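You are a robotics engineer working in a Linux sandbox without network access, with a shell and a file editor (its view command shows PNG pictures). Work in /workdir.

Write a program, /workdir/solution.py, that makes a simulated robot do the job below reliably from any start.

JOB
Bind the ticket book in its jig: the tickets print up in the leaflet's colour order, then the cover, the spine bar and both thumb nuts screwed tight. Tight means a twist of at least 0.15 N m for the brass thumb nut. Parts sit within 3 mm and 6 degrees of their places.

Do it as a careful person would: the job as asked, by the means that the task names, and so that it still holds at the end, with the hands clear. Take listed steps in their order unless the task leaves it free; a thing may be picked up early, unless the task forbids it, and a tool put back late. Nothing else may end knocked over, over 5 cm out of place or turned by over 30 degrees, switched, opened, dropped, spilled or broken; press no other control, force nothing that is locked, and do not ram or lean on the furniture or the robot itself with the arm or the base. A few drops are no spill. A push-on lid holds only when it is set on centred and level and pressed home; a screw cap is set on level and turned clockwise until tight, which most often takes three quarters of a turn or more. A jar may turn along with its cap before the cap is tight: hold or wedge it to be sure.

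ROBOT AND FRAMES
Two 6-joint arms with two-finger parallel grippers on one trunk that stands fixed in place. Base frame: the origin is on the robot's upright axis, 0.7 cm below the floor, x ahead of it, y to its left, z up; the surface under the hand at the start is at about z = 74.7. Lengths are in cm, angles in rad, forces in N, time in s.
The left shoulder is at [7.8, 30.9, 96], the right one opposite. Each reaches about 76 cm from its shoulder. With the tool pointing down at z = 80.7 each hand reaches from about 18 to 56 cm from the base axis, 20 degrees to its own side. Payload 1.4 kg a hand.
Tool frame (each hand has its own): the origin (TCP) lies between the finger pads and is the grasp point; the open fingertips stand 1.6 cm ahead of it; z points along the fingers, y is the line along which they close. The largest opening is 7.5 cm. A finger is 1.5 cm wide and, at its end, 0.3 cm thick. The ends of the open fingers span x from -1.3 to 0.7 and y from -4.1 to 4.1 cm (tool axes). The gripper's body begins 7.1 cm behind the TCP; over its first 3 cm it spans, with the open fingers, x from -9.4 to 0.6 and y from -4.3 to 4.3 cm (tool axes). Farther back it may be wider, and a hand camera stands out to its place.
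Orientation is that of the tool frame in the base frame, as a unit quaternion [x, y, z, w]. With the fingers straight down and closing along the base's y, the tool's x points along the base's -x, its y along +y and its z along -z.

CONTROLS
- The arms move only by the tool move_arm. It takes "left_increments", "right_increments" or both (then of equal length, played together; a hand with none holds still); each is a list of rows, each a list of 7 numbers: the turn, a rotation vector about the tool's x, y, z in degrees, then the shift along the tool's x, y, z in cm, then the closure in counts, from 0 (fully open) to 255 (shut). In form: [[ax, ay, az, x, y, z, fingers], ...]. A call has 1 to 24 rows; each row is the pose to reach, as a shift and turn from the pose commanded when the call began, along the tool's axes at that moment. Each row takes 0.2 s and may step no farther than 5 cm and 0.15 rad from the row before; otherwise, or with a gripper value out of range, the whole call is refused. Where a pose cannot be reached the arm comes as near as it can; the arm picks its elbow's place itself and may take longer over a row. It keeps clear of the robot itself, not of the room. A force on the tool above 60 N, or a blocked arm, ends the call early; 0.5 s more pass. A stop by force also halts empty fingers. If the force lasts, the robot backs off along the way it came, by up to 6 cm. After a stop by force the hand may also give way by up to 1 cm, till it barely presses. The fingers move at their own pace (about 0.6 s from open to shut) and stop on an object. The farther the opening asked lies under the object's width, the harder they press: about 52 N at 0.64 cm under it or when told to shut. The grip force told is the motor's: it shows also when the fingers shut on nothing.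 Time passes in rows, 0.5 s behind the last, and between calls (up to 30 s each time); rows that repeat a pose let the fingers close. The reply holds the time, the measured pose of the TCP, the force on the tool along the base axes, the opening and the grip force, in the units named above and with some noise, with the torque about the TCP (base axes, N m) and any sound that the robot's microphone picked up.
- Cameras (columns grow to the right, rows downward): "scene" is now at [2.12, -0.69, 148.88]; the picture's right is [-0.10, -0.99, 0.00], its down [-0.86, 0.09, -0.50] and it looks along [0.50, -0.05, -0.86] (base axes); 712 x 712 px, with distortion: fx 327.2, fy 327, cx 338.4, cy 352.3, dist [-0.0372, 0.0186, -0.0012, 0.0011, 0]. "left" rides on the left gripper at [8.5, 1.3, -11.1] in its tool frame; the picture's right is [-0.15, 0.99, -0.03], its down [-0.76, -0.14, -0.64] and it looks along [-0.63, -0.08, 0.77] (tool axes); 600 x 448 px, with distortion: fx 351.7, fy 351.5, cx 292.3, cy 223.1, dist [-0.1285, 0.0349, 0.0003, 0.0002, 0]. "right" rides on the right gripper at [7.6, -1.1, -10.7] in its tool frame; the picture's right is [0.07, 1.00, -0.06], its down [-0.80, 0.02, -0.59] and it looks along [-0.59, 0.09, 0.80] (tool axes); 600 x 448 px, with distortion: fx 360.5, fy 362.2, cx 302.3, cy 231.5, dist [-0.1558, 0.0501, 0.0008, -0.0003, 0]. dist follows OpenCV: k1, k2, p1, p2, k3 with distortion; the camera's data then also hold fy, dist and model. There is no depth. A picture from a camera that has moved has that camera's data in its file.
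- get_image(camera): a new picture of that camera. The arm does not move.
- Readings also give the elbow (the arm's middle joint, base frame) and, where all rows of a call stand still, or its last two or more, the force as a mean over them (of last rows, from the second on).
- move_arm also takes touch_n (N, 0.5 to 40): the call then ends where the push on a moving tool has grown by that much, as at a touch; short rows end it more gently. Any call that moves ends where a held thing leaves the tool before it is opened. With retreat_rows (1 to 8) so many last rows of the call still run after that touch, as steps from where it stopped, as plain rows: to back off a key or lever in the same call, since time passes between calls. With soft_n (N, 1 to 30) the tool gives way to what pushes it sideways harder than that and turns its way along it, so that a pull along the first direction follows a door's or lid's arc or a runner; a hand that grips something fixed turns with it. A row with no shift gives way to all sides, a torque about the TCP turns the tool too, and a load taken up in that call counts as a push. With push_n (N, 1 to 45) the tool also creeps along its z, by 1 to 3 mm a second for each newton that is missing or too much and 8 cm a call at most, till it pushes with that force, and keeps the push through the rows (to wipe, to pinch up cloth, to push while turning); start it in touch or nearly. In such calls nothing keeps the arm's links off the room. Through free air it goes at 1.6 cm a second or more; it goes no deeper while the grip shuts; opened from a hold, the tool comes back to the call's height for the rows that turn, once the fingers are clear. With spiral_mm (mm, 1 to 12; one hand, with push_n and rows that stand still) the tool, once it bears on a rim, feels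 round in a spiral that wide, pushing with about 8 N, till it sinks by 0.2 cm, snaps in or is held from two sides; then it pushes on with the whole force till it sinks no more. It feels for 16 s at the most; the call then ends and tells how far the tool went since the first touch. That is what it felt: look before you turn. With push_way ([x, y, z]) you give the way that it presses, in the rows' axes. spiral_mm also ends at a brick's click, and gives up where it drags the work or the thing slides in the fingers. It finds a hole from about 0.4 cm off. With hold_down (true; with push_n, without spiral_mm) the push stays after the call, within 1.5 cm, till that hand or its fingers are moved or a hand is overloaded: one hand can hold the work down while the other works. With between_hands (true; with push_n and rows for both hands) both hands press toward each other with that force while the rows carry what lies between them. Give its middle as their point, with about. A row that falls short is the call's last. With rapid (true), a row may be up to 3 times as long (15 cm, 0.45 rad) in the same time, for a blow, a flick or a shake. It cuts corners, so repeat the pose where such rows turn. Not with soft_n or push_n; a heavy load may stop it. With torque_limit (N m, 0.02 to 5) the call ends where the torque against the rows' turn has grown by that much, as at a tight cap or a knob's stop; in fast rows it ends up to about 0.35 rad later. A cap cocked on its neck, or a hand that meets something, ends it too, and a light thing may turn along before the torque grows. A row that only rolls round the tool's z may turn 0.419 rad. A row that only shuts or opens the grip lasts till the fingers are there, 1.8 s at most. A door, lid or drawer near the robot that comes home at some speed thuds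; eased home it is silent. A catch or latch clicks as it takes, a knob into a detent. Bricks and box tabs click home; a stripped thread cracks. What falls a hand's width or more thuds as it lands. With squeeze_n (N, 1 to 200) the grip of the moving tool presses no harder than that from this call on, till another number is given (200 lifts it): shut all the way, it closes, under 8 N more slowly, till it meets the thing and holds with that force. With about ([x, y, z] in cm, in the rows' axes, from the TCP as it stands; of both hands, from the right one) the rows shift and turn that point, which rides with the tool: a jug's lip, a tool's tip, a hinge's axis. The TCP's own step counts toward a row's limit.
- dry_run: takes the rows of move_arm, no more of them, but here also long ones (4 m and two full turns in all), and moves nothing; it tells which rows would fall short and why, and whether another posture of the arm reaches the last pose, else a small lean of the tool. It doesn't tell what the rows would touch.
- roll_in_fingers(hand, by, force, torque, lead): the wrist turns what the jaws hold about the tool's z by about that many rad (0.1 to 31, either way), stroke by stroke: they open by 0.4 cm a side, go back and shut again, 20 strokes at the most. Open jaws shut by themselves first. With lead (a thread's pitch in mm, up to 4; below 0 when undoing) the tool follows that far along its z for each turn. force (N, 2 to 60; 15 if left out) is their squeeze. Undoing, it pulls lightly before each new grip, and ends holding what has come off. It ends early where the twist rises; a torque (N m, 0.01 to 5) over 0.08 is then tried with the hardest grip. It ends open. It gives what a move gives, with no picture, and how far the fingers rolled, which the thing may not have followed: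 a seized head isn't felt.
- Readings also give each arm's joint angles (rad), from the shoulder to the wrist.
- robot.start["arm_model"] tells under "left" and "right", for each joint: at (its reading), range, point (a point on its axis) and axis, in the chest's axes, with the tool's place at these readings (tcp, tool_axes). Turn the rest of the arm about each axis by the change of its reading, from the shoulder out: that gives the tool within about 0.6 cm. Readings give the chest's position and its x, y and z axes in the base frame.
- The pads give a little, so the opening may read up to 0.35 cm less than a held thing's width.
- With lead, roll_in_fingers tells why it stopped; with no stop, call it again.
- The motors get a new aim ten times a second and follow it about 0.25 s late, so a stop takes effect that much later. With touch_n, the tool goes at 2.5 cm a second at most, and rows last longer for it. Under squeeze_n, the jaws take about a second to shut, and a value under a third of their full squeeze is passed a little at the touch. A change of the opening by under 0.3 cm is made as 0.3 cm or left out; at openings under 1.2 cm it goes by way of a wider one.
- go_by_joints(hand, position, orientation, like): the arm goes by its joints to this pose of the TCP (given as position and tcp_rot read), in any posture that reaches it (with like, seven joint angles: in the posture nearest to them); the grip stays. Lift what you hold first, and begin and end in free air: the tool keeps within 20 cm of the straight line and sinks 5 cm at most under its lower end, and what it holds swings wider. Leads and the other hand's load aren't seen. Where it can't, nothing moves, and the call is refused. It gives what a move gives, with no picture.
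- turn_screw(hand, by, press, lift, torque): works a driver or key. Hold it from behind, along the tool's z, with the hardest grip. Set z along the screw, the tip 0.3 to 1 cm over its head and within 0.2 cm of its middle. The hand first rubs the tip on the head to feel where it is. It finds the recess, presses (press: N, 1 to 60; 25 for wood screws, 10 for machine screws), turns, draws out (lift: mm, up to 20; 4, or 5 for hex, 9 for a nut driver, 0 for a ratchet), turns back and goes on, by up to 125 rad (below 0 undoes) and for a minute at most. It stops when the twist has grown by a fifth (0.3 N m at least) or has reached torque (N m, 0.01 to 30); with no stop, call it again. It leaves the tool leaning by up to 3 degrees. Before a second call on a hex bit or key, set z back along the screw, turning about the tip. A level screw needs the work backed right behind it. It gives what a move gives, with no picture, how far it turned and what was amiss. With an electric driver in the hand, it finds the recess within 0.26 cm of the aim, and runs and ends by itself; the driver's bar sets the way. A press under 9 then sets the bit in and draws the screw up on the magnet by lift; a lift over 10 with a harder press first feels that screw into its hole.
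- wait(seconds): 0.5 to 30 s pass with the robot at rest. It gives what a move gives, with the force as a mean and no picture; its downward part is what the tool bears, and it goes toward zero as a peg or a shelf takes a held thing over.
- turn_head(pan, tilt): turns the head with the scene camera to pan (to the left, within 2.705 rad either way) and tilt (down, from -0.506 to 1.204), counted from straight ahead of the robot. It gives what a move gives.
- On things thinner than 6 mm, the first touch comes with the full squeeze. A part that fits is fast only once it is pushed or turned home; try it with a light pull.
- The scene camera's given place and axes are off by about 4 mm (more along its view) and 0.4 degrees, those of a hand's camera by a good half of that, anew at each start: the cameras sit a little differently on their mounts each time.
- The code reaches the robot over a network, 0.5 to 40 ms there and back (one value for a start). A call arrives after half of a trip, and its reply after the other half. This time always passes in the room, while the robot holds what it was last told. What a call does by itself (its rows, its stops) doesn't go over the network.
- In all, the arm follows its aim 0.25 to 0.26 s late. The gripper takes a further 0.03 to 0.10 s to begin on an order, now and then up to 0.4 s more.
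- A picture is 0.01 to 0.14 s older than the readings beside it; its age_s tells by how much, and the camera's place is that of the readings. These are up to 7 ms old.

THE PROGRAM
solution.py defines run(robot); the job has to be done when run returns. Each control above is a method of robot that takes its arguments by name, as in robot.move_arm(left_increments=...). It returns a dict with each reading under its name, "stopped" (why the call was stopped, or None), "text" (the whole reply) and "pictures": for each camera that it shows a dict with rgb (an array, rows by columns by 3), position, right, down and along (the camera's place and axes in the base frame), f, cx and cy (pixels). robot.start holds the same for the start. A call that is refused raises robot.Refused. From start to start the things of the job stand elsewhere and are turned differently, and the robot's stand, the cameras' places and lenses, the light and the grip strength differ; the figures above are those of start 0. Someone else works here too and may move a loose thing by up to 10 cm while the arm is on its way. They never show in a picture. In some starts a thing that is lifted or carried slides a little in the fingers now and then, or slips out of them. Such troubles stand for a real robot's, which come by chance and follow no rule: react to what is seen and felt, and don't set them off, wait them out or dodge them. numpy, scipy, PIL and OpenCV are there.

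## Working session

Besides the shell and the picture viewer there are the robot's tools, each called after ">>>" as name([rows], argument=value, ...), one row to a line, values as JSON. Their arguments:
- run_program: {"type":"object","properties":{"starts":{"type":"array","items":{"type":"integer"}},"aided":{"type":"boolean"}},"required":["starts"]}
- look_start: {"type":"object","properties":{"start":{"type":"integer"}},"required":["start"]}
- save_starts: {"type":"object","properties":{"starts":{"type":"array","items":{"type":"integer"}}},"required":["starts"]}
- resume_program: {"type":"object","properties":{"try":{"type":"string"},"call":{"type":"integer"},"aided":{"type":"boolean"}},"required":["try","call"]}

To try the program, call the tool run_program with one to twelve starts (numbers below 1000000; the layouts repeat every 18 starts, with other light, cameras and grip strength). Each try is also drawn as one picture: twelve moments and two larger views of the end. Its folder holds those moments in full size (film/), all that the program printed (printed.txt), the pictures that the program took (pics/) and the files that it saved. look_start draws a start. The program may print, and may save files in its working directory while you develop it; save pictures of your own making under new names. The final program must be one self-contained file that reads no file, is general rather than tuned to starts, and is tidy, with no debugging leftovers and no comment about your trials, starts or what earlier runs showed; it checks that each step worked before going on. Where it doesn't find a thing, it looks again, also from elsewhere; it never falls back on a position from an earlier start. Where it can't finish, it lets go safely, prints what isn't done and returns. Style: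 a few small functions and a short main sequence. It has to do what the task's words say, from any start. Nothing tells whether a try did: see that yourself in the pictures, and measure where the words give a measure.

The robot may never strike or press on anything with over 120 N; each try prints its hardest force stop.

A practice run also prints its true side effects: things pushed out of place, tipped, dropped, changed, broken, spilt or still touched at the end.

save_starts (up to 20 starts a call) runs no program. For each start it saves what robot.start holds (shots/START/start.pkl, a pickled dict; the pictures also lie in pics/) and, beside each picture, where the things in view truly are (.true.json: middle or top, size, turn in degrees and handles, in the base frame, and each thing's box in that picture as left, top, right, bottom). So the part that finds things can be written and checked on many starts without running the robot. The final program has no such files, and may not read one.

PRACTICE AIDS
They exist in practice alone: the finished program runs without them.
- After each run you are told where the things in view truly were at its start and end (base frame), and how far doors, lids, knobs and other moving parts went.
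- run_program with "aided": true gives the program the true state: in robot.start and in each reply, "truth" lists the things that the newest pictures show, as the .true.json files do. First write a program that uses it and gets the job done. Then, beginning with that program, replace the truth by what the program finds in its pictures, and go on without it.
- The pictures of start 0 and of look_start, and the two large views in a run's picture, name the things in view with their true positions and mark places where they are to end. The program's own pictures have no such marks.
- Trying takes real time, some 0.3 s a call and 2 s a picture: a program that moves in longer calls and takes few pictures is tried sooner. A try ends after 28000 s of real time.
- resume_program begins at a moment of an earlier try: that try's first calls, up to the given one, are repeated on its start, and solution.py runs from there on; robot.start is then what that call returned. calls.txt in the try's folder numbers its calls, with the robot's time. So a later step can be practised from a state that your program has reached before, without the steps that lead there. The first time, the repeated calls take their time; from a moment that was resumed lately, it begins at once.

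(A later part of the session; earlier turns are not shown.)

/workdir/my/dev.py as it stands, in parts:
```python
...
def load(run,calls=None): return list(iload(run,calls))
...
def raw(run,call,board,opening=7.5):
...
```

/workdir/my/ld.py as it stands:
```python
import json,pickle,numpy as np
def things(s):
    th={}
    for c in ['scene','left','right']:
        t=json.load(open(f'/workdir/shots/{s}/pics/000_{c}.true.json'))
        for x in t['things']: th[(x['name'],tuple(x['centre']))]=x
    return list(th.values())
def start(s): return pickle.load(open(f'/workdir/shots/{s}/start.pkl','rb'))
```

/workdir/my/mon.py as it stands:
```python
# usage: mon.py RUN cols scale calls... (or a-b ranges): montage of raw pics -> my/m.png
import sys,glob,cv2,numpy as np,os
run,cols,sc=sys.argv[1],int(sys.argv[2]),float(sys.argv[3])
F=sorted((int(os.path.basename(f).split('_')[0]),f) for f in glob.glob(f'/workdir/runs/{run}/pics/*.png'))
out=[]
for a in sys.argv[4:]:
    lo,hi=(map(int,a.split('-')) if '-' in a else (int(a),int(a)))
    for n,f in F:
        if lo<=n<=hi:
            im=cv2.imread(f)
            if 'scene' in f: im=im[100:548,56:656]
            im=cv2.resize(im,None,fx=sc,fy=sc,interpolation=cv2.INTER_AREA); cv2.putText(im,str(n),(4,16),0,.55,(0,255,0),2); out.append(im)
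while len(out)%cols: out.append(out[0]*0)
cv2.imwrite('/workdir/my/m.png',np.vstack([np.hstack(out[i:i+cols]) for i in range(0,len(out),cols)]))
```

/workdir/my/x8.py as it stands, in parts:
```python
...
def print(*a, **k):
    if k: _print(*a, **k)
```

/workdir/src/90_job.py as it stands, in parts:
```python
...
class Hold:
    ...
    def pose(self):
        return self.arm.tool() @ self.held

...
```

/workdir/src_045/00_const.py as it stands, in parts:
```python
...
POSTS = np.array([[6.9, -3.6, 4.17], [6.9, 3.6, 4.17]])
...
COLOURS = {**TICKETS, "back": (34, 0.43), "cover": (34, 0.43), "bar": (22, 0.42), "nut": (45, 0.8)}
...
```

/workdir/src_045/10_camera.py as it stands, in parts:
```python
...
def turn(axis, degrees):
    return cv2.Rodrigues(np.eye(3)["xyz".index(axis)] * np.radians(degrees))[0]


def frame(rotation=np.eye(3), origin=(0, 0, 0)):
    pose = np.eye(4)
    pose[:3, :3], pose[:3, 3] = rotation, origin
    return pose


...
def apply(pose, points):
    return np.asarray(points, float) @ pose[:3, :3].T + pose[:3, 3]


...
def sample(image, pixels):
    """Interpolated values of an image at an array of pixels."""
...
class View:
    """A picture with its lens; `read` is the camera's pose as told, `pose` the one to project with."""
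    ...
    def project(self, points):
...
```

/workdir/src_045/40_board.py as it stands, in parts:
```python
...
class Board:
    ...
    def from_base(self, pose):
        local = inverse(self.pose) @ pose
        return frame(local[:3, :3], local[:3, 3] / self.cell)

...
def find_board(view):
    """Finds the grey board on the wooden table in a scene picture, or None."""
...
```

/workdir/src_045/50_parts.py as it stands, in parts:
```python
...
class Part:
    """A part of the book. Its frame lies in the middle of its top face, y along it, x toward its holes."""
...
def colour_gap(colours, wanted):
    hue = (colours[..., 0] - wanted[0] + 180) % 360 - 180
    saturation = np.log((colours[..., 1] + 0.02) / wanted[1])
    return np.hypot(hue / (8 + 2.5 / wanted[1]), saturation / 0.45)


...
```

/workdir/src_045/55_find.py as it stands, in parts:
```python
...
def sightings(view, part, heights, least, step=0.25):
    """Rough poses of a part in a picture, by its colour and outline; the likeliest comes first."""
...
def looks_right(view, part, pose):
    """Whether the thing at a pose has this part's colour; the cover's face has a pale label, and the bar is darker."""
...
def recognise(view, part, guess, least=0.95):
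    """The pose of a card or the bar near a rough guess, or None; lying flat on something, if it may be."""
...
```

>>> run_program(starts=[68,69,70,71,72,73,74,75,76,77,78,79])

```text
start 68: the program ran to its end; ended at 1362 s after 1033 calls; force stops 0; side effects: none; picture: runs/045_start68/film.png
truly, at the start (base frame, cm): red gift ticket middle [49.8, -4.8, 76.0], turned 99.0 degrees; orange gift ticket middle [38.3, -5.5, 76.0], turned -71.0 degrees; yellow gift ticket middle [39.7, -20.1, 76.0], turned -91.0 degrees; green gift ticket middle [45.7, 39.4, 76.0], turned -83.0 degrees; blue gift ticket middle [35.9, 24.1, 76.0], turned -114.0 degrees; purple gift ticket middle [50.8, -19.4, 76.0], turned -82.0 degrees; pink gift ticket middle [35.2, 38.7, 76.0], turned -68.0 degrees; ticket book cover middle [46.9, 25.5, 76.0], turned -75.0 degrees; spine bar middle [57.0, -7.9, 75.5], turned 100.0 degrees; brass thumb nut middle [35.0, 2.6, 75.6], turned 135.0 degrees; brass thumb nut middle [39.8, 39.2, 75.6], turned 180.0 degrees; grey project board middle [41.5, 9.5, 75.4], turned -86.0 degrees; ticket book back middle [46.2, 9.8, 77.5], turned -86.0 degrees; ticket book leaflet middle [71.3, 22.2, 87.5], turned -97.0 degrees
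truly, at the end (base frame, cm): red gift ticket middle [46.1, 9.8, 76.2], turned -85.0 degrees; orange gift ticket middle [46.1, 9.8, 76.4], turned -85.0 degrees; yellow gift ticket middle [46.1, 9.8, 76.6], turned -85.0 degrees; green gift ticket middle [46.2, 9.8, 76.8], turned -85.0 degrees; blue gift ticket middle [46.2, 9.8, 77.0], turned -86.0 degrees; purple gift ticket middle [46.1, 9.8, 77.1], turned -86.0 degrees; pink gift ticket middle [46.1, 9.9, 77.3], turned -86.0 degrees; ticket book cover middle [46.2, 9.9, 77.5], turned -86.0 degrees; spine bar middle [47.9, 10.0, 78.0], turned -86.0 degrees; brass thumb nut middle [47.7, 13.4, 78.9], turned 116.0 degrees; brass thumb nut middle [48.2, 6.6, 78.9], turned -19.0 degrees; grey project board middle [41.5, 9.5, 75.4], turned -86.0 degrees

start 69: the program ran to its end; ended at 1300 s after 969 calls; force stops 0; side effects: none; picture: runs/045_start69/film.png
truly, at the start (base frame, cm): red gift ticket middle [42.7, 34.6, 75.6], turned -82.0 degrees; orange gift ticket middle [38.4, -23.2, 75.6], turned 87.0 degrees; yellow gift ticket middle [41.3, 20.4, 75.6], turned -82.0 degrees; green gift ticket middle [50.0, -10.0, 75.6], turned 93.0 degrees; blue gift ticket middle [53.3, 33.9, 75.6], turned 107.0 degrees; purple gift ticket middle [52.7, 19.5, 75.6], turned 90.0 degrees; pink gift ticket middle [48.9, -24.2, 75.6], turned 86.0 degrees; ticket book cover middle [39.6, -8.7, 75.7], turned -97.0 degrees; spine bar middle [55.5, -16.2, 75.2], turned 85.0 degrees; brass thumb nut middle [42.2, 4.3, 75.3], turned -128.0 degrees; brass thumb nut middle [31.3, 2.9, 75.3], turned -73.0 degrees; grey project board middle [44.6, 5.5, 75.0], turned -95.0 degrees; ticket book back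 middle [49.2, 5.2, 77.1], turned -95.0 degrees
truly, at the end (base frame, cm): red gift ticket middle [49.3, 5.2, 75.9], turned -95.0 degrees; orange gift ticket middle [49.3, 5.2, 76.0], turned -95.0 degrees; yellow gift ticket middle [49.3, 5.2, 76.2], turned -95.0 degrees; green gift ticket middle [49.3, 5.2, 76.4], turned -95.0 degrees; blue gift ticket middle [49.3, 5.2, 76.6], turned -95.0 degrees; purple gift ticket middle [49.3, 5.2, 76.8], turned -95.0 degrees; pink gift ticket middle [49.3, 5.2, 77.0], turned -95.0 degrees; ticket book cover middle [49.3, 5.3, 77.2], turned -95.0 degrees; spine bar middle [51.1, 5.1, 77.7], turned 85.0 degrees; brass thumb nut middle [51.3, 8.4, 78.5], turned -180.0 degrees; brass thumb nut middle [50.7, 1.7, 78.5], turned -113.0 degrees; grey project board middle [44.6, 5.6, 75.0], turned -95.0 degrees
Trying again: the nut isn't between the fingers.

start 70: the program ran to its end; ended at 3211 s after 2571 calls; force stops 0; side effects: none; picture: runs/045_start70/film.png
truly, at the start (base frame, cm): red gift ticket middle [40.8, -37.3, 74.9], turned -108.0 degrees; orange gift ticket middle [41.8, 6.5, 74.9], turned -79.0 degrees; yellow gift ticket middle [51.7, -23.8, 74.9], turned 91.0 degrees; green gift ticket middle [52.1, 6.5, 74.9], turned -73.0 degrees; blue gift ticket middle [52.9, 20.3, 74.9], turned -104.0 degrees; purple gift ticket middle [41.1, 20.4, 74.9], turned 106.0 degrees; pink gift ticket middle [40.8, -23.4, 74.9], turned -100.0 degrees; ticket book cover middle [51.4, -37.0, 75.0], turned -106.0 degrees; spine bar middle [40.4, -13.1, 74.5], turned -174.0 degrees; brass thumb nut middle [41.3, -9.4, 74.6], turned -86.0 degrees; brass thumb nut middle [58.5, -1.1, 74.6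], turned -174.0 degrees
truly, at the end (base frame, cm): red gift ticket middle [49.9, -8.4, 75.2], turned -91.0 degrees; orange gift ticket middle [49.9, -8.4, 75.3], turned -92.0 degrees; yellow gift ticket middle [49.9, -8.4, 75.5], turned -92.0 degrees; green gift ticket middle [49.9, -8.4, 75.7], turned -91.0 degrees; blue gift ticket middle [49.9, -8.4, 75.9], turned -92.0 degrees; purple gift ticket middle [49.9, -8.4, 76.1], turned -92.0 degrees; pink gift ticket middle [49.9, -8.4, 76.3], turned -92.0 degrees; ticket book cover middle [49.9, -8.4, 76.5], turned -91.0 degrees; spine bar middle [51.6, -8.4, 77.0], turned 89.0 degrees; brass thumb nut middle [51.6, -11.8, 77.8], turned -169.0 degrees; brass thumb nut middle [51.8, -5.1, 77.8], turned 35.0 degrees
Trying again: the pink is nowhere to be seen.
Trying again: the pink is nowhere to be seen.
Trying again: the pink is nowhere to be seen.
Trying again: the pink is nowhere to be seen.
Trying again: the pink is nowhere to be seen.
Trying again: the pink is nowhere to be seen.
Trying again: the pink is nowhere to be seen.
Trying again: the pink is nowhere to be seen.
Trying again: the pink is nowhere to be seen.
Trying again: the pink is nowhere to be seen.
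Trying again: the pink is nowhere to be seen.
Trying again: the pink is nowhere to be seen.
Trying again: the pink is nowhere to be seen.
Trying again: the pink is nowhere to be seen.
Trying again: the pink is nowhere to be seen.
Trying again: the pink is nowhere to be seen.
Trying again: the pink is nowhere to be seen.

start 71: the program ran to its end; ended at 1487 s after 1121 calls; force stops 0; side effects: none; picture: runs/045_start71/film.png
truly, at the start (base frame, cm): red gift ticket middle [37.7, -7.2, 75.7], turned -103.0 degrees; orange gift ticket middle [36.5, -21.8, 75.7], turned 95.0 degrees; yellow gift ticket middle [40.1, 24.0, 75.7], turned 89.0 degrees; green gift ticket middle [49.6, -8.4, 75.7], turned 85.0 degrees; blue gift ticket middle [52.2, 23.4, 75.7], turned 99.0 degrees; purple gift ticket middle [48.6, -23.4, 75.7], turned -98.0 degrees; pink gift ticket middle [53.3, 38.3, 75.7], turned 65.0 degrees; ticket book cover middle [41.5, 39.1, 75.8], turned -89.0 degrees; spine bar middle [28.4, 8.3, 75.3], turned -103.0 degrees; brass thumb nut middle [54.0, 15.1, 75.3], turned 17.0 degrees; brass thumb nut middle [28.7, -22.2, 75.3], turned 159.0 degrees; grey project board middle [43.7, 8.0, 75.1], turned -94.0 degrees; ticket book back middle [48.6, 7.6, 77.3], turned -94.0 degrees
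truly, at the end (base frame, cm): red gift ticket middle [48.6, 7.6, 76.0], turned -95.0 degrees; orange gift ticket middle [48.7, 7.6, 76.2], turned -94.0 degrees; yellow gift ticket middle [48.7, 7.6, 76.4], turned -95.0 degrees; green gift ticket middle [48.6, 7.5, 76.6], turned -94.0 degrees; blue gift ticket middle [48.7, 7.6, 76.7], turned -95.0 degrees; purple gift ticket middle [48.7, 7.6, 76.9], turned -95.0 degrees; pink gift ticket middle [48.6, 7.6, 77.1], turned -95.0 degrees; ticket book cover middle [48.6, 7.6, 77.3], turned -94.0 degrees; spine bar middle [50.5, 7.5, 77.9], turned 85.0 degrees; brass thumb nut middle [50.7, 11.0, 78.7], turned -154.0 degrees; brass thumb nut middle [50.2, 3.9, 78.7], turned 14.0 degrees

start 72: the program ran to its end; ended at 1204 s after 920 calls; force stops 0; side effects: none; picture: runs/045_start72/film.png
truly, at the start (base frame, cm): red gift ticket middle [34.9, -36.6, 76.4], turned 72.0 degrees; orange gift ticket middle [44.8, 21.0, 76.4], turned 87.0 degrees; yellow gift ticket middle [44.7, 7.4, 76.4], turned 78.0 degrees; green gift ticket middle [46.4, -22.2, 76.4], turned -84.0 degrees; blue gift ticket middle [33.7, 20.9, 76.4], turned -103.0 degrees; purple gift ticket middle [34.5, 7.6, 76.4], turned -100.0 degrees; pink gift ticket middle [34.6, -21.9, 76.4], turned -86.0 degrees; ticket book cover middle [46.4, -36.2, 76.4], turned -114.0 degrees; spine bar middle [31.4, -4.8, 76.0], turned 36.0 degrees; brass thumb nut middle [27.6, -29.9, 76.1], turned 155.0 degrees; brass thumb nut middle [25.7, 14.0, 76.1], turned 69.0 degrees; ticket book back middle [43.2, -7.4, 77.9], turned -89.0 degrees; grey project board middle [38.6, -7.5, 75.8], turned -89.0 degrees; ticket book leaflet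 middle [67.4, -7.3, 87.9], turned -90.0 degrees; pack of backing boards middle [51.0, 63.6, 75.5], turned -11.0 degrees
truly, at the end (base frame, cm): red gift ticket middle [43.2, -7.4, 76.6], turned -89.0 degrees; orange gift ticket middle [43.2, -7.3, 76.8], turned -90.0 degrees; yellow gift ticket middle [43.2, -7.3, 77.0], turned -90.0 degrees; green gift ticket middle [43.1, -7.4, 77.2], turned -90.0 degrees; blue gift ticket middle [43.2, -7.5, 77.4], turned -89.0 degrees; purple gift ticket middle [43.1, -7.3, 77.6], turned -90.0 degrees; ticket book cover middle [43.2, -7.4, 77.9], turned -90.0 degrees; spine bar middle [44.9, -7.4, 78.4], turned 90.0 degrees; brass thumb nut middle [45.0, -10.7, 79.2], turned 128.0 degrees; brass thumb nut middle [44.9, -4.0, 79.2], turned -87.0 degrees; grey project board middle [38.6, -7.5, 75.8], turned -89.0 degrees; ticket book back middle [43.2, -7.4, 77.9], turned -89.0 degrees

start 73: the program ran to its end; ended at 1407 s after 1041 calls; force stops 0; side effects: none; picture: runs/045_start73/film.png
truly, at the start (base frame, cm): red gift ticket middle [31.0, -19.8, 76.3], turned 78.0 degrees; orange gift ticket middle [40.8, -35.6, 76.3], turned -95.0 degrees; yellow gift ticket middle [47.8, 24.7, 76.3], turned -74.0 degrees; green gift ticket middle [29.8, -34.6, 76.3], turned -85.0 degrees; blue gift ticket middle [35.4, 26.1, 76.3], turned -98.0 degrees; purple gift ticket middle [46.1, 10.1, 76.3], turned 96.0 degrees; pink gift ticket middle [34.2, 11.7, 76.3], turned 83.0 degrees; ticket book cover middle [42.9, -21.1, 76.3], turned -90.0 degrees; spine bar middle [22.4, -22.2, 75.8], turned -112.0 degrees; brass thumb nut middle [53.1, 2.5, 75.9], turned 91.0 degrees; brass thumb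 nut middle [51.5, -8.0, 75.9], turned -148.0 degrees; grey project board middle [36.9, -4.8, 75.6], turned -96.0 degrees; ticket book back middle [41.7, -5.3, 77.8], turned -96.0 degrees; ticket book leaflet middle [70.1, -7.2, 87.7], turned -105.0 degrees
truly, at the end (base frame, cm): red gift ticket middle [41.7, -5.3, 76.5], turned -96.0 degrees; orange gift ticket middle [41.7, -5.3, 76.7], turned -96.0 degrees; yellow gift ticket middle [41.8, -5.3, 76.9], turned -96.0 degrees; green gift ticket middle [41.8, -5.3, 77.1], turned -96.0 degrees; blue gift ticket middle [41.8, -5.3, 77.3], turned -96.0 degrees; purple gift ticket middle [41.7, -5.2, 77.5], turned -96.0 degrees; pink gift ticket middle [41.8, -5.3, 77.7], turned -97.0 degrees; ticket book cover middle [41.8, -5.3, 77.9], turned -97.0 degrees; spine bar middle [43.6, -5.5, 78.4], turned -96.0 degrees; brass thumb nut middle [43.2, -8.9, 79.3], turned 119.0 degrees; brass thumb nut middle [44.0, -1.9, 79.3], turned -164.0 degrees; grey project board middle [36.9, -4.7, 75.6], turned -96.0 degrees; ticket book back middle [41.8, -5.2, 77.8], turned -96.0 degrees

start 74: the program ran to its end; ended at 1552 s after 1249 calls; force stops 0; side effects: none; picture: runs/045_start74/film.png
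truly, at the start (base frame, cm): red gift ticket middle [38.2, -22.6, 76.5], turned -90.0 degrees; orange gift ticket middle [39.1, -8.7, 76.5], turned 88.0 degrees; yellow gift ticket middle [54.1, 20.4, 76.5], turned 91.0 degrees; green gift ticket middle [50.7, -9.9, 76.5], turned -102.0 degrees; blue gift ticket middle [48.9, -23.6, 76.5], turned 99.0 degrees; purple gift ticket middle [43.9, 36.7, 76.5], turned -115.0 degrees; pink gift ticket middle [55.6, 35.5, 76.5], turned -102.0 degrees; ticket book cover middle [42.6, 21.9, 76.5], turned -89.0 degrees; spine bar middle [55.6, -11.3, 76.0], turned 76.0 degrees; brass thumb nut middle [39.3, 39.7, 76.1], turned 95.0 degrees; brass thumb nut middle [29.3, -28.6, 76.1], turned 120.0 degrees; grey project board middle [45.2, 6.2, 75.9], turned -96.0 degrees; ticket book back middle [50.0, 5.7, 78.0], turned -96.0 degrees
truly, at the end (base frame, cm): red gift ticket middle [50.0, 5.7, 76.7], turned -96.0 degrees; orange gift ticket middle [50.0, 5.7, 76.9], turned -96.0 degrees; yellow gift ticket middle [50.0, 5.7, 77.1], turned -96.0 degrees; green gift ticket middle [50.0, 5.7, 77.3], turned -96.0 degrees; blue gift ticket middle [50.0, 5.7, 77.5], turned -96.0 degrees; purple gift ticket middle [50.0, 5.7, 77.7], turned -96.0 degrees; pink gift ticket middle [50.0, 5.7, 77.8], turned -96.0 degrees; ticket book cover middle [50.0, 5.7, 78.1], turned -96.0 degrees; spine bar middle [51.8, 5.5, 78.5], turned 84.0 degrees; brass thumb nut middle [52.2, 9.0, 79.4], turned -143.0 degrees; brass thumb nut middle [51.4, 2.1, 79.4], turned -21.0 degrees
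Trying again: the nut isn't on its post.

start 75: the program ran to its end; ended at 1821 s after 1447 calls; force stops 0; side effects: none; picture: runs/045_start75/film.png
truly, at the start (base frame, cm): red gift ticket middle [58.5, -25.8, 75.3], turned 73.0 degrees; orange gift ticket middle [59.8, -11.0, 75.3], turned -104.0 degrees; yellow gift ticket middle [48.2, -25.2, 75.3], turned 95.0 degrees; green gift ticket middle [61.3, 32.8, 75.3], turned 99.0 degrees; blue gift ticket middle [61.1, 18.9, 75.3], turned 80.0 degrees; purple gift ticket middle [49.7, 33.1, 75.3], turned -125.0 degrees; pink gift ticket middle [49.2, 19.5, 75.3], turned 86.0 degrees; ticket book cover middle [48.6, -11.1, 75.3], turned -79.0 degrees; spine bar middle [54.9, 21.6, 74.8], turned 102.0 degrees; brass thumb nut middle [41.8, -19.7, 74.9], turned -132.0 degrees; brass thumb nut middle [38.4, -2.3, 74.9], turned -165.0 degrees; grey project board middle [52.9, 4.0, 74.7], turned -92.0 degrees; ticket book back middle [57.7, 3.8, 76.8], turned -92.0 degrees
truly, at the end (base frame, cm): red gift ticket middle [57.8, 3.8, 75.5], turned -92.0 degrees; orange gift ticket middle [57.7, 3.8, 75.7], turned -92.0 degrees; yellow gift ticket middle [57.7, 3.8, 75.9], turned -92.0 degrees; green gift ticket middle [57.7, 3.8, 76.1], turned -93.0 degrees; blue gift ticket middle [57.7, 3.8, 76.3], turned -92.0 degrees; purple gift ticket middle [57.7, 3.8, 76.4], turned -92.0 degrees; pink gift ticket middle [57.7, 3.8, 76.6], turned -92.0 degrees; ticket book cover middle [57.7, 3.8, 76.8], turned -92.0 degrees; spine bar middle [59.6, 3.7, 77.3], turned 88.0 degrees; brass thumb nut middle [59.4, 0.3, 78.2], turned 78.0 degrees; brass thumb nut middle [59.7, 7.2, 78.2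], turned 155.0 degrees
Trying again: the nut isn't on its post.
Trying again: the nut isn't on its post.
Trying again: the nut isn't on its post.
Trying again: the nut isn't on its post.

start 76: the program ran to its end; ended at 1435 s after 1075 calls; force stops 0; side effects: none; picture: runs/045_start76/film.png
truly, at the start (base frame, cm): red gift ticket middle [52.0, 6.8, 75.4], turned 72.0 degrees; orange gift ticket middle [41.9, 22.2, 75.4], turned 74.0 degrees; yellow gift ticket middle [52.9, 21.3, 75.4], turned 103.0 degrees; green gift ticket middle [48.9, -25.4, 75.4], turned -91.0 degrees; blue gift ticket middle [40.6, 7.2, 75.4], turned -92.0 degrees; purple gift ticket middle [35.7, -38.7, 75.4], turned -92.0 degrees; pink gift ticket middle [36.9, -23.3, 75.4], turned -106.0 degrees; ticket book cover middle [47.9, -39.8, 75.4], turned -99.0 degrees; spine bar middle [55.6, -26.4, 74.9], turned -87.0 degrees; brass thumb nut middle [45.3, 5.5, 75.0], turned -42.0 degrees; brass thumb nut middle [30.1, -17.0, 75.0], turned 81.0 degrees; grey project board middle [43.1, -8.5, 74.7], turned -96.0 degrees; ticket book back middle [48.0, -9.0, 77.0], turned -96.0 degrees; ticket book leaflet middle [75.4, -16.9, 86.8], turned -99.0 degrees
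truly, at the end (base frame, cm): red gift ticket middle [48.1, -9.0, 75.6], turned -96.0 degrees; orange gift ticket middle [48.1, -8.9, 75.8], turned -96.0 degrees; yellow gift ticket middle [48.0, -9.0, 76.0], turned -96.0 degrees; green gift ticket middle [48.0, -8.9, 76.2], turned -96.0 degrees; blue gift ticket middle [48.0, -9.0, 76.4], turned -96.0 degrees; purple gift ticket middle [48.0, -8.9, 76.6], turned -97.0 degrees; pink gift ticket middle [48.0, -8.9, 76.8], turned -96.0 degrees; ticket book cover middle [48.1, -8.9, 77.0], turned -96.0 degrees; spine bar middle [49.9, -9.1, 77.5], turned -96.0 degrees; brass thumb nut middle [50.2, -5.7, 78.4], turned -90.0 degrees; brass thumb nut middle [49.5, -12.7, 78.4], turned 98.0 degrees

start 77: the program ran to its end; ended at 1339 s after 1020 calls; force stops 0; side effects: none; picture: runs/045_start77/film.png
truly, at the start (base frame, cm): red gift ticket middle [48.2, 22.1, 76.0], turned 75.0 degrees; orange gift ticket middle [36.2, 22.1, 76.0], turned -114.0 degrees; yellow gift ticket middle [46.5, -38.8, 76.0], turned 52.0 degrees; green gift ticket middle [47.2, 7.5, 76.0], turned -116.0 degrees; blue gift ticket middle [46.8, -24.2, 76.0], turned 62.0 degrees; purple gift ticket middle [35.8, 7.4, 76.0], turned 78.0 degrees; pink gift ticket middle [34.8, -23.0, 76.0], turned 119.0 degrees; ticket book cover middle [34.3, -38.2, 76.0], turned 63.0 degrees; spine bar middle [26.9, 11.1, 75.5], turned -53.0 degrees; brass thumb nut middle [54.3, 12.4, 75.6], turned -61.0 degrees; brass thumb nut middle [28.9, 3.3, 75.6], turned -39.0 degrees; grey project board middle [39.9, -8.0, 75.4], turned -91.0 degrees; ticket book back middle [44.8, -8.1, 77.5], turned -91.0 degrees; pack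 of backing boards middle [55.8, 59.8, 75.0], turned -4.0 degrees
truly, at the end (base frame, cm): red gift ticket middle [44.8, -8.0, 76.2], turned -92.0 degrees; orange gift ticket middle [44.8, -8.0, 76.4], turned -92.0 degrees; yellow gift ticket middle [44.8, -8.1, 76.6], turned -92.0 degrees; green gift ticket middle [44.8, -8.1, 76.8], turned -92.0 degrees; blue gift ticket middle [44.8, -8.1, 77.0], turned -92.0 degrees; purple gift ticket middle [44.8, -8.1, 77.2], turned -92.0 degrees; pink gift ticket middle [44.8, -8.1, 77.4], turned -91.0 degrees; ticket book cover middle [44.8, -8.1, 77.6], turned -92.0 degrees; spine bar middle [46.6, -8.2, 78.1], turned -92.0 degrees; brass thumb nut middle [46.7, -4.6, 79.0], turned 71.0 degrees; brass thumb nut middle [46.5, -11.6, 79.0], turned 91.0 degrees; grey project board middle [39.9, -8.0, 75.4], turned -91.0 degrees; ticket book back middle [44.8, -8.1, 77.5], turned -92.0 degrees
Trying again: stopped in row 9 (right hand): the held thing left the tool; the commanded pose is now the measured one.

start 78: the program ran to its end; ended at 1529 s after 1154 calls; force stops 0; side effects: none; picture: runs/045_start78/film.png
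truly, at the start (base frame, cm): red gift ticket middle [54.9, 35.4, 76.6], turned 85.0 degrees; orange gift ticket middle [42.7, 19.9, 76.6], turned 81.0 degrees; yellow gift ticket middle [45.0, -26.2, 76.7], turned 109.0 degrees; green gift ticket middle [44.2, -11.3, 76.7], turned 96.0 degrees; blue gift ticket middle [42.7, 34.3, 76.7], turned -105.0 degrees; purple gift ticket middle [56.8, -26.5, 76.7], turned -102.0 degrees; pink gift ticket middle [55.2, 20.5, 76.7], turned 69.0 degrees; ticket book cover middle [55.7, -10.9, 76.7], turned -107.0 degrees; spine bar middle [35.0, -8.0, 76.2], turned 97.0 degrees; brass thumb nut middle [48.3, -20.3, 76.3], turned -12.0 degrees; brass thumb nut middle [37.7, -25.2, 76.3], turned -167.0 degrees; grey project board middle [48.1, 4.3, 76.0], turned -88.0 degrees; ticket book back middle [53.1, 4.4, 78.2], turned -88.0 degrees
truly, at the end (base frame, cm): red gift ticket middle [53.1, 4.5, 76.9], turned -89.0 degrees; orange gift ticket middle [53.0, 4.5, 77.1], turned -89.0 degrees; yellow gift ticket middle [53.1, 4.5, 77.3], turned -89.0 degrees; green gift ticket middle [53.1, 4.4, 77.5], turned -89.0 degrees; blue gift ticket middle [53.0, 4.4, 77.7], turned -89.0 degrees; purple gift ticket middle [53.1, 4.4, 77.9], turned -88.0 degrees; pink gift ticket middle [53.1, 4.4, 78.1], turned -88.0 degrees; ticket book cover middle [53.1, 4.4, 78.3], turned -89.0 degrees; spine bar middle [55.0, 4.4, 78.8], turned 91.0 degrees; brass thumb nut middle [54.9, 8.0, 79.7], turned -28.0 degrees; brass thumb nut middle [55.0, 0.9, 79.7], turned 132.0 degrees
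Trying again: the purple doesn't lie as it did.

start 79: the program ran to its end; ended at 1553 s after 1186 calls; force stops 0; side effects: none; picture: runs/045_start79/film.png
truly, at the start (base frame, cm): red gift ticket middle [42.5, -3.6, 74.8], turned 126.0 degrees; orange gift ticket middle [43.7, -18.5, 74.8], turned 104.0 degrees; yellow gift ticket middle [41.2, 25.8, 74.8], turned -66.0 degrees; green gift ticket middle [54.4, -3.8, 74.8], turned 95.0 degrees; blue gift ticket middle [55.1, -17.6, 74.8], turned -91.0 degrees; purple gift ticket middle [40.7, 39.9, 74.8], turned 98.0 degrees; pink gift ticket middle [51.8, 40.8, 74.8], turned 108.0 degrees; ticket book cover middle [52.6, 27.2, 74.9], turned 111.0 degrees; spine bar middle [60.3, 22.0, 74.4], turned -86.0 degrees; brass thumb nut middle [33.3, -12.3, 74.5], turned -58.0 degrees; brass thumb nut middle [61.0, 9.1, 74.5], turned -82.0 degrees; grey project board middle [46.4, 11.3, 74.2], turned -87.0 degrees; ticket book back middle [51.1, 11.5, 76.3], turned -87.0 degrees
truly, at the end (base frame, cm): red gift ticket middle [51.0, 11.5, 75.1], turned -88.0 degrees; orange gift ticket middle [51.2, 11.5, 75.2], turned -87.0 degrees; yellow gift ticket middle [51.1, 11.5, 75.4], turned -87.0 degrees; green gift ticket middle [51.2, 11.5, 75.6], turned -88.0 degrees; blue gift ticket middle [51.1, 11.5, 75.8], turned -88.0 degrees; purple gift ticket middle [51.2, 11.5, 76.0], turned -88.0 degrees; pink gift ticket middle [51.1, 11.6, 76.2], turned -88.0 degrees; ticket book cover middle [51.2, 11.6, 76.4], turned -88.0 degrees; spine bar middle [52.9, 11.6, 76.9], turned -87.0 degrees; brass thumb nut middle [53.0, 8.2, 77.7], turned -73.0 degrees; brass thumb nut middle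 [52.8, 15.0, 77.7], turned -82.0 degrees
Trying again: the green doesn't lie as it did.
Trying again: stopped in row 7 (left hand): the held thing left the tool; the commanded pose is now the measured one.
Trying again: the blue isn't between the fingers.
Trying again: stopped in row 16 (left hand): the held thing left the tool; the commanded pose is now the measured one.
```

```bash
cd /workdir; ls runs/045_start70; head -c 1200 runs/045_start70/calls.txt; echo; tail -22 runs/045_start75/calls.txt | cut -c1-200; sed -n 1,78p src/55_find.py; cat my/dev.py | head -34
```

```text
calls.txt
film
film.png
pics
printed.txt
solution.py
1 1.9 s move_arm
2 2.7 s go_by_joints
3 4.4 s move_arm
4 5.1 s go_by_joints
5 5.2 s get_image
6 7.9 s move_arm
7 8.6 s go_by_joints
8 9.4 s move_arm
9 9.4 s get_image
10 11.9 s move_arm
11 12.7 s go_by_joints
12 13.4 s move_arm
13 13.4 s get_image
14 15.4 s move_arm
15 16.1 s go_by_joints
16 16.9 s move_arm
17 16.9 s get_image
18 18.4 s move_arm
19 19.2 s go_by_joints
20 19.9 s move_arm
21 19.9 s get_image
22 22.1 s move_arm
23 22.8 s go_by_joints
24 23.6 s move_arm
25 23.6 s get_image
26 27.3 s move_arm
27 28.1 s go_by_joints
28 31.6 s move_arm
29 32.3 s go_by_joints
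30 33.0 s move_arm
31 33.1 s get_image
32 35.6 s move_arm
33 36.4 s go_by_joints
34 37.1 s move_arm
35 37.1 s get_image
36 39.0 s move_arm
37 39.8 s go_by_joints
38 40.5 s move_arm
39 40.5 s get_image
40 42.1 s move_arm
41 42.9 s go_by_joints
42 43.6 s move_arm
43 43.6 s get_image
44 45.9 s move_arm
45 46.7 s go_by_joints
46 47.4 s move_arm
47 47.4 s get_image
48 51.2 s move_arm
49 51.9 s go_by_joints
50 53.8 s get_image
51 56.6 s move_arm
52 57.3 s go_by_joints
53 57.3 s get_image
54 59.9 s move_arm
55 63.9 s move_arm
56 64.6 s go_by_joints
57 64.6 s get_image
58 67.0 s move_arm
59 67.1 s get_image
60 69.1 s move_arm
1426 1795.1 s move_arm
1427 1795.9 s go_by_joints
1428 1797.7 s move_arm
1429 1798.5 s go_by_joints
1430 1799.2 s go_by_joints
1431 1799.2 s get_image
1432 1802.0 s move_arm
1433 1803.0 s move_arm
1434 1803.7 s go_by_joints
1435 1804.6 s move_arm
1436 1805.6 s move_arm
1437 1806.5 s move_arm
1438 1807.9 s move_arm
1439 1809.0 s move_arm
1440 1810.2 s move_arm
1441 1811.3 s move_arm
1442 1812.0 s move_arm
1443 1813.4 s move_arm
1444 1815.5 s move_arm
1445 1816.3 s go_by_joints
1446 1820.4 s move_arm
1447 1821.2 s go_by_joints


def brassiness(view):
    relative = blur(view.log, 0.7) - view.board_colour
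    return (relative @ np.float32([0.55, 0.2, -0.75])).astype(np.float32)


def likeness(view, part):
    """How like the part each pixel is in colour."""
    if part.kind == "nut":
        return np.clip(brassiness(view), 0, 1.2)
    colours = describe_colour(blur(view.shade, 0.8) - view.board_colour)
    dark = ramp(-colours[..., 2], -0.45, -0.1) if part.kind == "bar" else 1
    return (dark * ramp(-colour_gap(colours, COLOURS[part.name]), -1.9, -0.6)).astype(np.float32)


def hole_pairs(view, part, like, step=0.1):
    """Rough poses of a part, with scores, from pairs of dark spots in its colour that lie apart like its holes."""
    (grey, points, seen), (like, _, _) = (view.from_above(image, (0, 0), BOARD / 2 + 9, step, part.thick)
                                          for image in (blur(view.log.mean(2), 0.8), like))
    ring = cv2.circle(np.zeros((11, 11), np.uint8), (5, 5), 5, 1)
    depth = (cv2.erode(grey * seen, ring) - grey) * (cv2.filter2D(like, -1, ring / ring.sum()) > 0.3)
    spots = sorted(np.argwhere((depth > 0.15) & (depth == cv2.dilate(depth, np.ones((9, 9))))),
                   key=lambda spot: -depth[tuple(spot)])
    found, eye = [], view.pose[:3, 3]
    for pair in combinations(spots[:12], 2):
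        one, other = (points[tuple(spot)] for spot in pair)
        scale = np.ptp(part.holes[:, 1]) / np.linalg.norm(one - other)
        between = like[tuple(np.linspace(*pair, 20)[2:-2].astype(int).T)]
        if 0.8 < scale < 1.2:
            yaw = np.degrees(np.arctan2(other[1] - one[1], other[0] - one[0])) + 90
            middle = eye + scale * ((one + other) / 2 - eye)
            found.append((2 * np.percentile(between, 20), frame(turn("z", yaw), middle)))
    return found


def sightings(view, part, heights, least, step=0.25):
    """Rough poses of a part in a picture, by its colour and outline; the likeliest comes first."""
    like = likeness(view, part)
    found = hole_pairs(view, part, like) if part.kind == "bar" else []
    span = np.arange(-round((part.length / 2 + 1.5) / step), round((part.length / 2 + 1.5) / step) + 1) * step
    patch = np.stack(np.meshgrid(span, span, [0], indexing="ij"), -1)[:, :, 0]
    for height in heights:
        values, points, seen = view.from_above(like, (0, 0), BOARD / 2 + 9, step, height)
        layers = np.dstack([values * seen, seen]).astype(np.float32)
        for yaw in range(0, 1 if part.kind == "nut" else 180, 10):
            local = patch @ turn("z", yaw)
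            outside = part.distance(local)
            label = (part.kind == "cover") & np.all(abs(local) < [0.7, 3.8, 1], -1)
            inner, outer = (cv2.filter2D(layers, -1, zone / zone.sum(), borderType=cv2.BORDER_CONSTANT)
                            for zone in ((outside < -0.1) & ~label, (abs(outside - 0.7) < 0.35) | label))
            score = inner[..., 0] / np.maximum(inner[..., 1], 0.6) - outer[..., 0] / np.maximum(outer[..., 1], 0.1)
            for _ in range(6):
                best = np.unravel_index(score.argmax(), score.shape)
                found.append((score[best], frame(turn("z", yaw), points[best])))
                cv2.circle(score, (int(best[1]), int(best[0])), int(2.5 / step), -1, -1)
    kept = []
    for score, pose in sorted(found, key=lambda item: -item[0]):
        apart = all(np.linalg.norm(pose[:2, 3] - other[:2, 3]) > 0.3 * part.length + 1 for other in kept)
        if score > least and apart and not (part.kind == "nut" and near_a_post(view, pose[:3, 3])):
            kept.append(pose)
    return kept


def near_a_post(view, point):
    """Whether the line of sight to a point passes the top of a post, where brass is no loose nut."""
    eye = view.pose[:3, 3]
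    return np.linalg.norm(np.cross(POSTS - eye, unit(point - eye)), axis=1).min() < 1.0


def shows_print(view, pose):
    """Whether the card at a pose lies print up: its letters show as fine detail along its middle."""
    pixels = view.project(apply(pose, list(product(np.linspace(-1.6, 0.1, 7), np.linspace(-3.8, 3.8, 30), [0]))))
    grey = view.log.mean(2)
    detail = abs(sample(blur(grey, 1) - blur(grey, 3), pixels[view.sees(pixels)]))
    return np.sum(detail > 0.022) >= len(detail) / 4


import sys,os,pickle,time,glob; sys.path.insert(0,'/workdir/my')
from ld import *; from plot import *
DEV={}
def dev(*a): print(*a)
for f in sorted(glob.glob('/workdir/src/*.py')): exec(open(f).read())
np.set_printoptions(precision=2,suppress=True,linewidth=200)
def all_things(s):
    th={}
    for k in map(int,os.listdir('/workdir/shots')):
        if k%18==s%18:
            for x in things(k): th.setdefault((x['name'],round(x['centre'][1]/4) if 'nut' in x['name'] else 0),x)
    return list(th.values())
def true_board(s):
    b=[x for x in all_things(s) if 'project' in x['name']]
    if not b: return None
    b=b[0]; sc=b['size'][0]/80
    return Board(*b['centre'][:2],b['foot_top_z'][0]+sc,b['yaw']+90,sc)
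SH=sorted(map(int,os.listdir('/workdir/shots')))
def short(x):
    n=x['name'].split(); return n[0] if 'gift' in n else n[-1]
def mkpart(n): return Part(n,POSTS[:1] if n=='nut' else POSTS,1.1,"back")
def load(run,calls=None): return list(iload(run,calls))
def iload(run,calls=None):
    L=pickle.load(open(f'/workdir/runs/{run}/log.pkl','rb'))['views']; out=[]
    pics={}
    for f in glob.glob(f'/workdir/runs/{run}/pics/*[0-9]_[lr]*t.json'):
        pics[tuple(np.round(json.load(open(f))['position'],2))]=f[:-4]+'png'
    for r in L:
        f=pics.get(tuple(np.round(r['pic']['position'],2)))
        if f is None or (calls and r['call'] not in calls): continue
        v=View(dict(r['pic'],rgb=cv2.imread(f)[...,::-1])); a=Arm.__new__(Arm); a.mount=r['mount']; a.opening=r['opening']; a.hide_gripper(v); v.pose=r['pose']; v.board_colour=r['colour']; v.r=r; v.file=f; yield v
def dev_pose(p): return f"({p[0,3]:.2f} {p[1,3]:.2f} {p[2,3]:.2f} yaw {yaw_of(p):.1f} tilt {tilt_of(p):.1f})"
def deg(tw): return np.r_[tw[:3], np.degrees(tw[3:])]
def dev_mark(*a): pass
```

View /workdir/runs/045_start72/film.png

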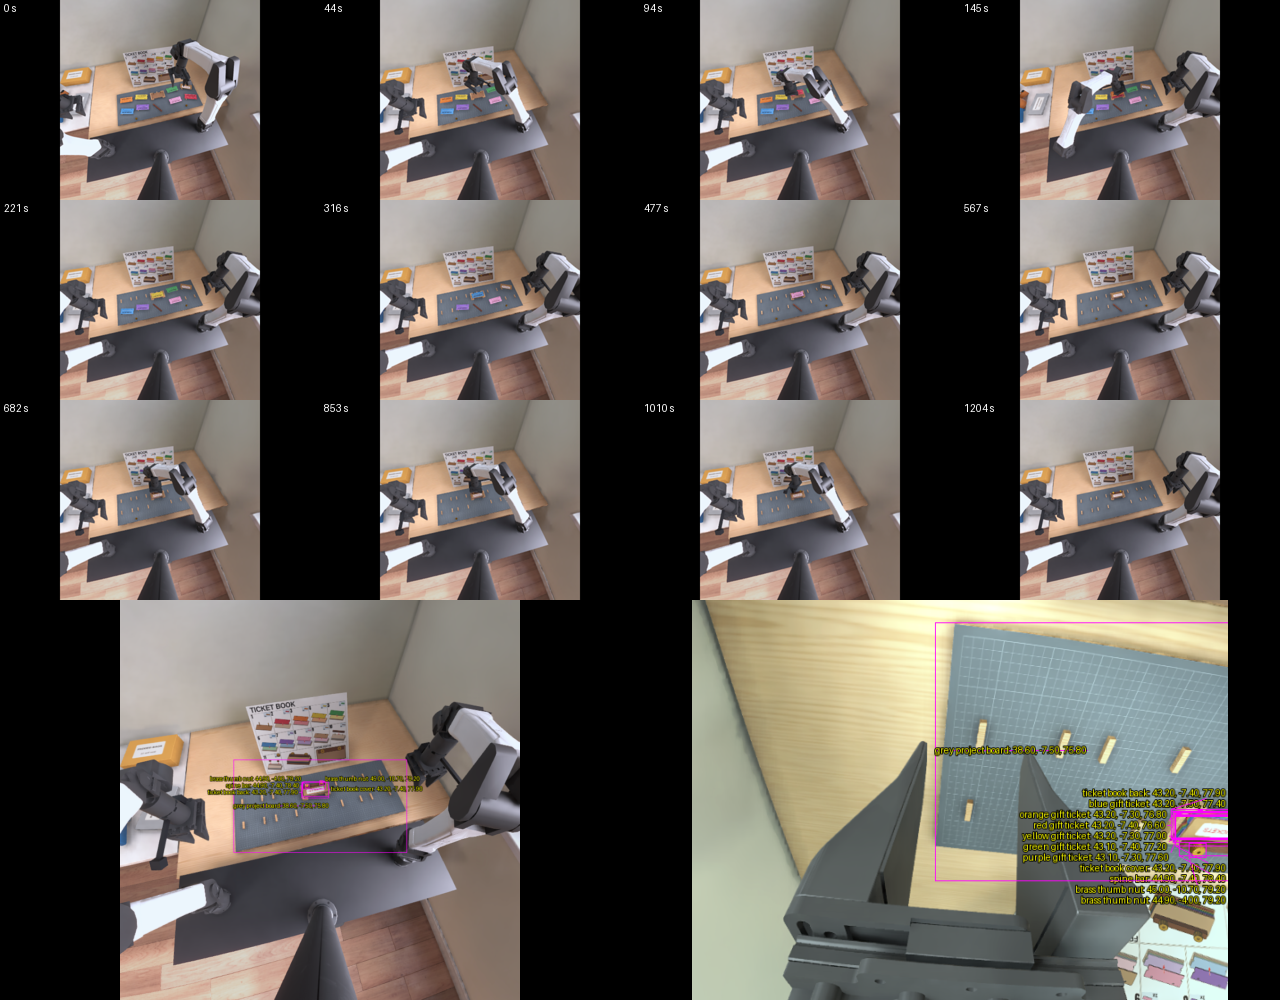

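```bash
cd /workdir; ls runs/045_start70/pics/*scene.png | sed 's/.*\///;s/_.*//' | sort -n | tr '\n' ' '; echo; ls runs/045_start70/pics/*.png | wc -l; ls runs/045_start70/pics/*.png | sed 's/.*\///;s/.png//' | sort -n | awk -F_ '$1>540 && $1<800' | tr '\n' ' '; grep -n "def describe_colour" -A22 src/*.py | cut -d- -f3-; sed -n '/^class View/,/def project/p' src/10_camera.py
```

```text
000 006 058 121 180 304 359 415 507 591 673 756 845 929 1011 1102 1180 1267 1348 1428 1508 1599 1677 1756 1845 1925 2026 2066 2122 2342 
619
543_left 546_left 549_left 552_left 557_left 561_left 567_right 571_right 575_right 579_right 584_right 588_right 591_scene 595_right 599_right 603_right 607_right 612_right 616_right 621_right 627_left 630_left 633_left 636_left 639_left 642_left 649_right 653_right 658_right 662_right 666_right 670_right 673_scene 677_right 681_right 685_right 689_right 693_right 697_right 701_right 707_left 710_left 713_left 716_left 719_left 723_left 730_right 734_right 740_right 744_right 748_right 753_right 756_scene 760_right 764_right 768_right 772_right 776_right 781_right 786_right 792_left 796_left 799_left src/50_parts.py:47:def describe_colour(relative):
    """Hue (degrees), saturation and brightness of log colours taken relative to a grey."""
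    a, b = relative @ np.array([2, -1, -1]) / 6 ** 0.5, relative @ np.array([0, 1, -1]) / 2 ** 0.5
    return np.stack([np.degrees(np.arctan2(b, a)), np.hypot(a, b), relative.mean(-1)], -1)


def colour_gap(colours, wanted):
    hue = (colours[..., 0] - wanted[0] + 180) % 360 - 180
    saturation = np.log((colours[..., 1] + 0.02) / wanted[1])
    return np.hypot(hue / (8 + 2.5 / wanted[1]), saturation / 0.45)


def silhouette(view, part, pose):
    """The points of a part's outline as this camera sees it, and how sharply each can be told."""
    eye = apply(inverse(pose), view.pose[:3, 3])
    foot = part.rim - [0, 0, part.thick]
    side = np.linalg.norm(np.cross(unit(part.rim - eye), unit(foot - eye)), axis=1) * view.lens[0, 0]
    side *= np.maximum((unit((eye - part.rim) * [1, 1, 0]) * part.outward).sum(1), 0) * ~part.on_hole
    if part.thick > 0.5:
        return np.where(side[:, None] > 0, foot, part.rim), np.where(side > 0, 0.5, 1.0)
    return part.rim, 1 / (1 + (side / 1.5) ** 2)


class View:
    """A picture with its lens; `read` is the camera's pose as told, `pose` the one to project with."""

    def __init__(self, picture):
        self.rgb = np.ascontiguousarray(picture["rgb"])
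        self.log = np.log(self.rgb.astype(np.float32) + 8)
        self.shade = self.log + 0.12 * ramp(self.rgb.astype(np.float32), 246, 254)  # a full channel is brighter still
        self.lens = np.array([[picture["f"], 0, picture["cx"]],
                              [0, picture.get("fy", picture["f"]), picture["cy"]], [0, 0, 1.0]])
        self.dist = np.array(picture.get("dist", np.zeros(5)), float)
        axes = np.array([picture["right"], picture["down"], picture["along"]], float).T
        self.read = frame(Rot.from_matrix(axes).as_matrix(), picture["position"])
        self.pose = self.read
        self.free = np.ones(self.rgb.shape[:2], bool)

    def project(self, points):
```

```bash
cd /workdir; ls runs/045_start70/pics/*.png | sed 's/.*\///;s/.png//' | sort -n | awk -F_ '($1>500 && $1<545)||($1>1920&&$1<1990)' | tr '\n' ' '; python3 my/mon.py 045_start70 3 0.7 507-526 1926-1940
```

```text
503_right 507_scene 511_right 515_right 519_right 523_right 527_right 533_right 537_right 543_left 1922_right 1925_scene 1929_right 1933_right 1937_right 1941_right 1945_right 1950_right 1954_right 1959_left 1962_left 1965_left 1968_left 1971_left 1974_left 1980_right 1984_right 1988_right 
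```

View /workdir/my/m.png

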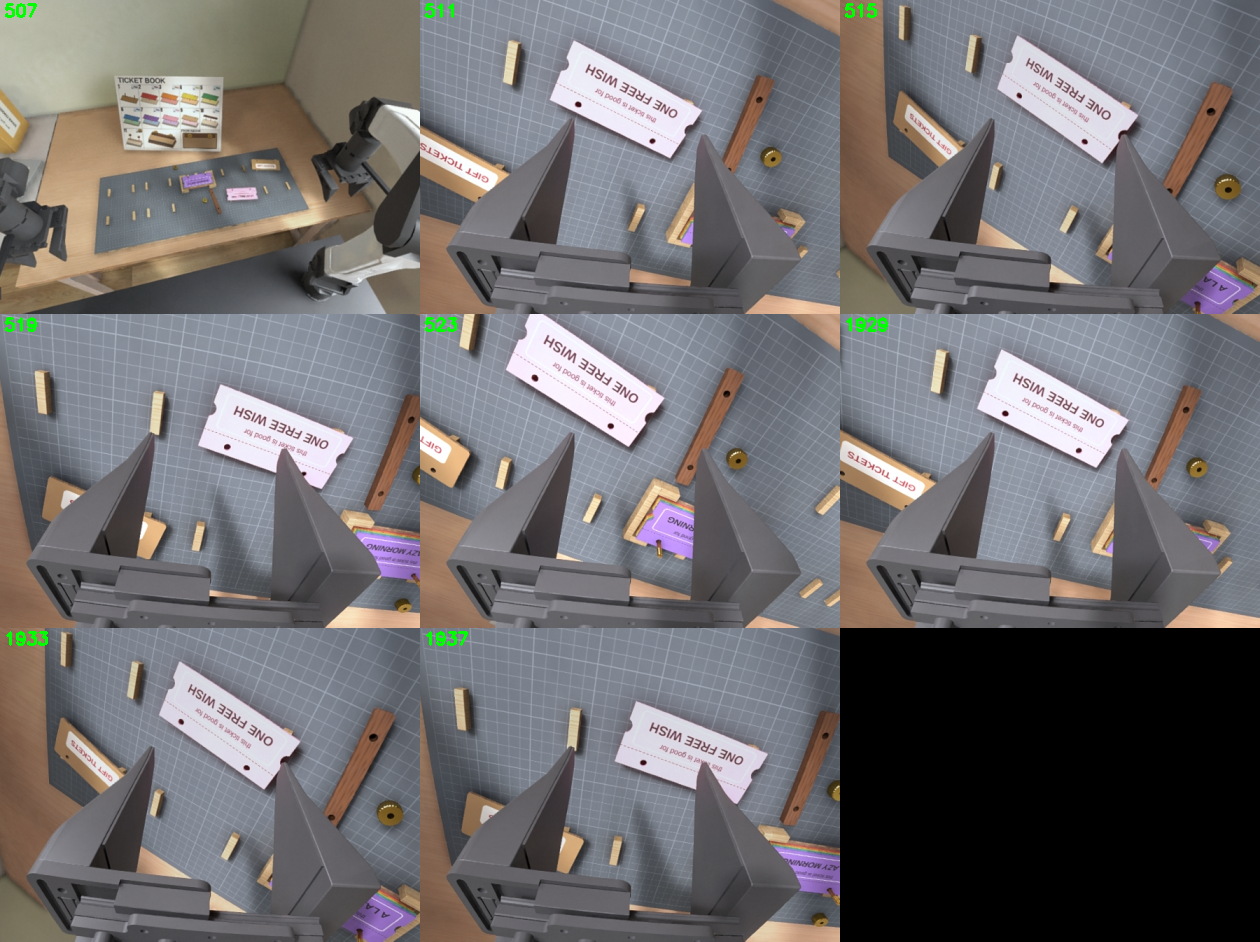

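```bash
cd /workdir; cat > my/t58.py <<'E'
from dev import *
import json
run='045_start70'
f=f'/workdir/runs/{run}/pics/006_scene'
B=find_board(View(dict(json.load(open(f+'.json')),rgb=cv2.imread(f+'.png')[...,::-1]))); print(B.values)
p=Part('pink',POSTS,2.3,'purple')
for c in (511,515,519,523,1929,1933,1937):
    v=raw(run,c,B); pose=B.from_base(frame(turn('z',-100+90),[40.8,-23.4,75.0])); pose[2,3]=1
    r=recognise(v,p,pose,1.12); P=v.fits[1]; ok=looks_right(v,p,P)
    px=v.project(apply(P,p.plain))
    print(c,v.placed,'fit',v.fits[0].max().round(2),ok,'own',v.colours[0],'label',v.colours[1],'gap',{k:round(float(colour_gap(v.colours[0],COLOURS[k])),1) for k in('pink','purple','back')},'rgb',np.median(sample(v.rgb.astype(np.float32),px),0),'board',np.exp(v.board_colour)-8,'top',np.percentile(v.rgb.reshape(-1,3),99.7,axis=0),len(sightings(v,p,(0.7,),0.3)))
E
python3 my/t58.py; grep -n "colour_gap" src/*.py | cut -c1-170
```

```text
[44.5  -8.73 75.   -0.41  0.91]
511 True fit 1.4 False own [-43.02   0.05   0.54] label [14.39  0.07  0.5 ] gap {'pink': 3.7, 'purple': 4.0, 'back': 7.0} rgb [240.32 235.41 250.28] board [132.53 138.77 150.85] top [254. 254. 254.] 0
515 True fit 1.53 False own [19.91  0.06  0.52] label [20.8   0.08  0.49] gap {'pink': 3.6, 'purple': 6.7, 'back': 3.9} rgb [222.68 220.46 232.34] board [123.74 129.6  140.9 ] top [232. 227. 235.] 0
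519 True fit 1.0 False own [-66.77   0.07   0.54] label [11.92  0.08  0.49] gap {'pink': 4.2, 'purple': 2.9, 'back': 8.1} rgb [241.55 234.45 252.23] board [134.5  141.24 153.36] top [249. 243. 255.] 0
523 True fit 1.59 True own [-39.23   0.11   0.63] label [-37.15   0.09   0.6 ] gap {'pink': 2.3, 'purple': 2.9, 'back': 5.9} rgb [251.31 241.94 254.65] board [131.39 136.7  147.35] top [255. 254. 255.] 0
1929 True fit 1.55 False own [-76.78   0.07   0.57] label [-15.17   0.06   0.52] gap {'pink': 4.6, 'purple': 2.9, 'back': 8.8} rgb [246.41 241.94 255.  ] board [135.64 141.65 153.83] top [255. 255. 255.] 0
1933 True fit 1.5 False own [21.07  0.06  0.51] label [20.15  0.08  0.48] gap {'pink': 3.6, 'purple': 6.7, 'back': 3.9} rgb [221.   218.95 230.47] board [123.59 129.33 140.63] top [230. 226. 233.] 0
1937 True fit 0.88 False own [3.6  0.15 0.35] label [13.12  0.06  0.51] gap {'pink': 1.6, 'purple': 5.0, 'back': 3.0} rgb [202.16 176.51 189.53] board [122.41 128.44 139.71] top [227. 221. 232.] 0
src/50_parts.py:53:def colour_gap(colours, wanted):
src/55_find.py:14:    return (dark * ramp(-colour_gap(colours, COLOURS[part.name]), -1.9, -0.6)).astype(np.float32)
src/55_find.py:91:    gap = colour_gap(own, COLOURS[part.name])
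src/55_find.py:97:            and all(gap <= colour_gap(own, COLOURS[rival]) for rival in rivals))
src/55_find.py:195:        costs.append([colour_gap(describe_colour(ticket - blank), colour) for colour in TICKETS.values()])
```

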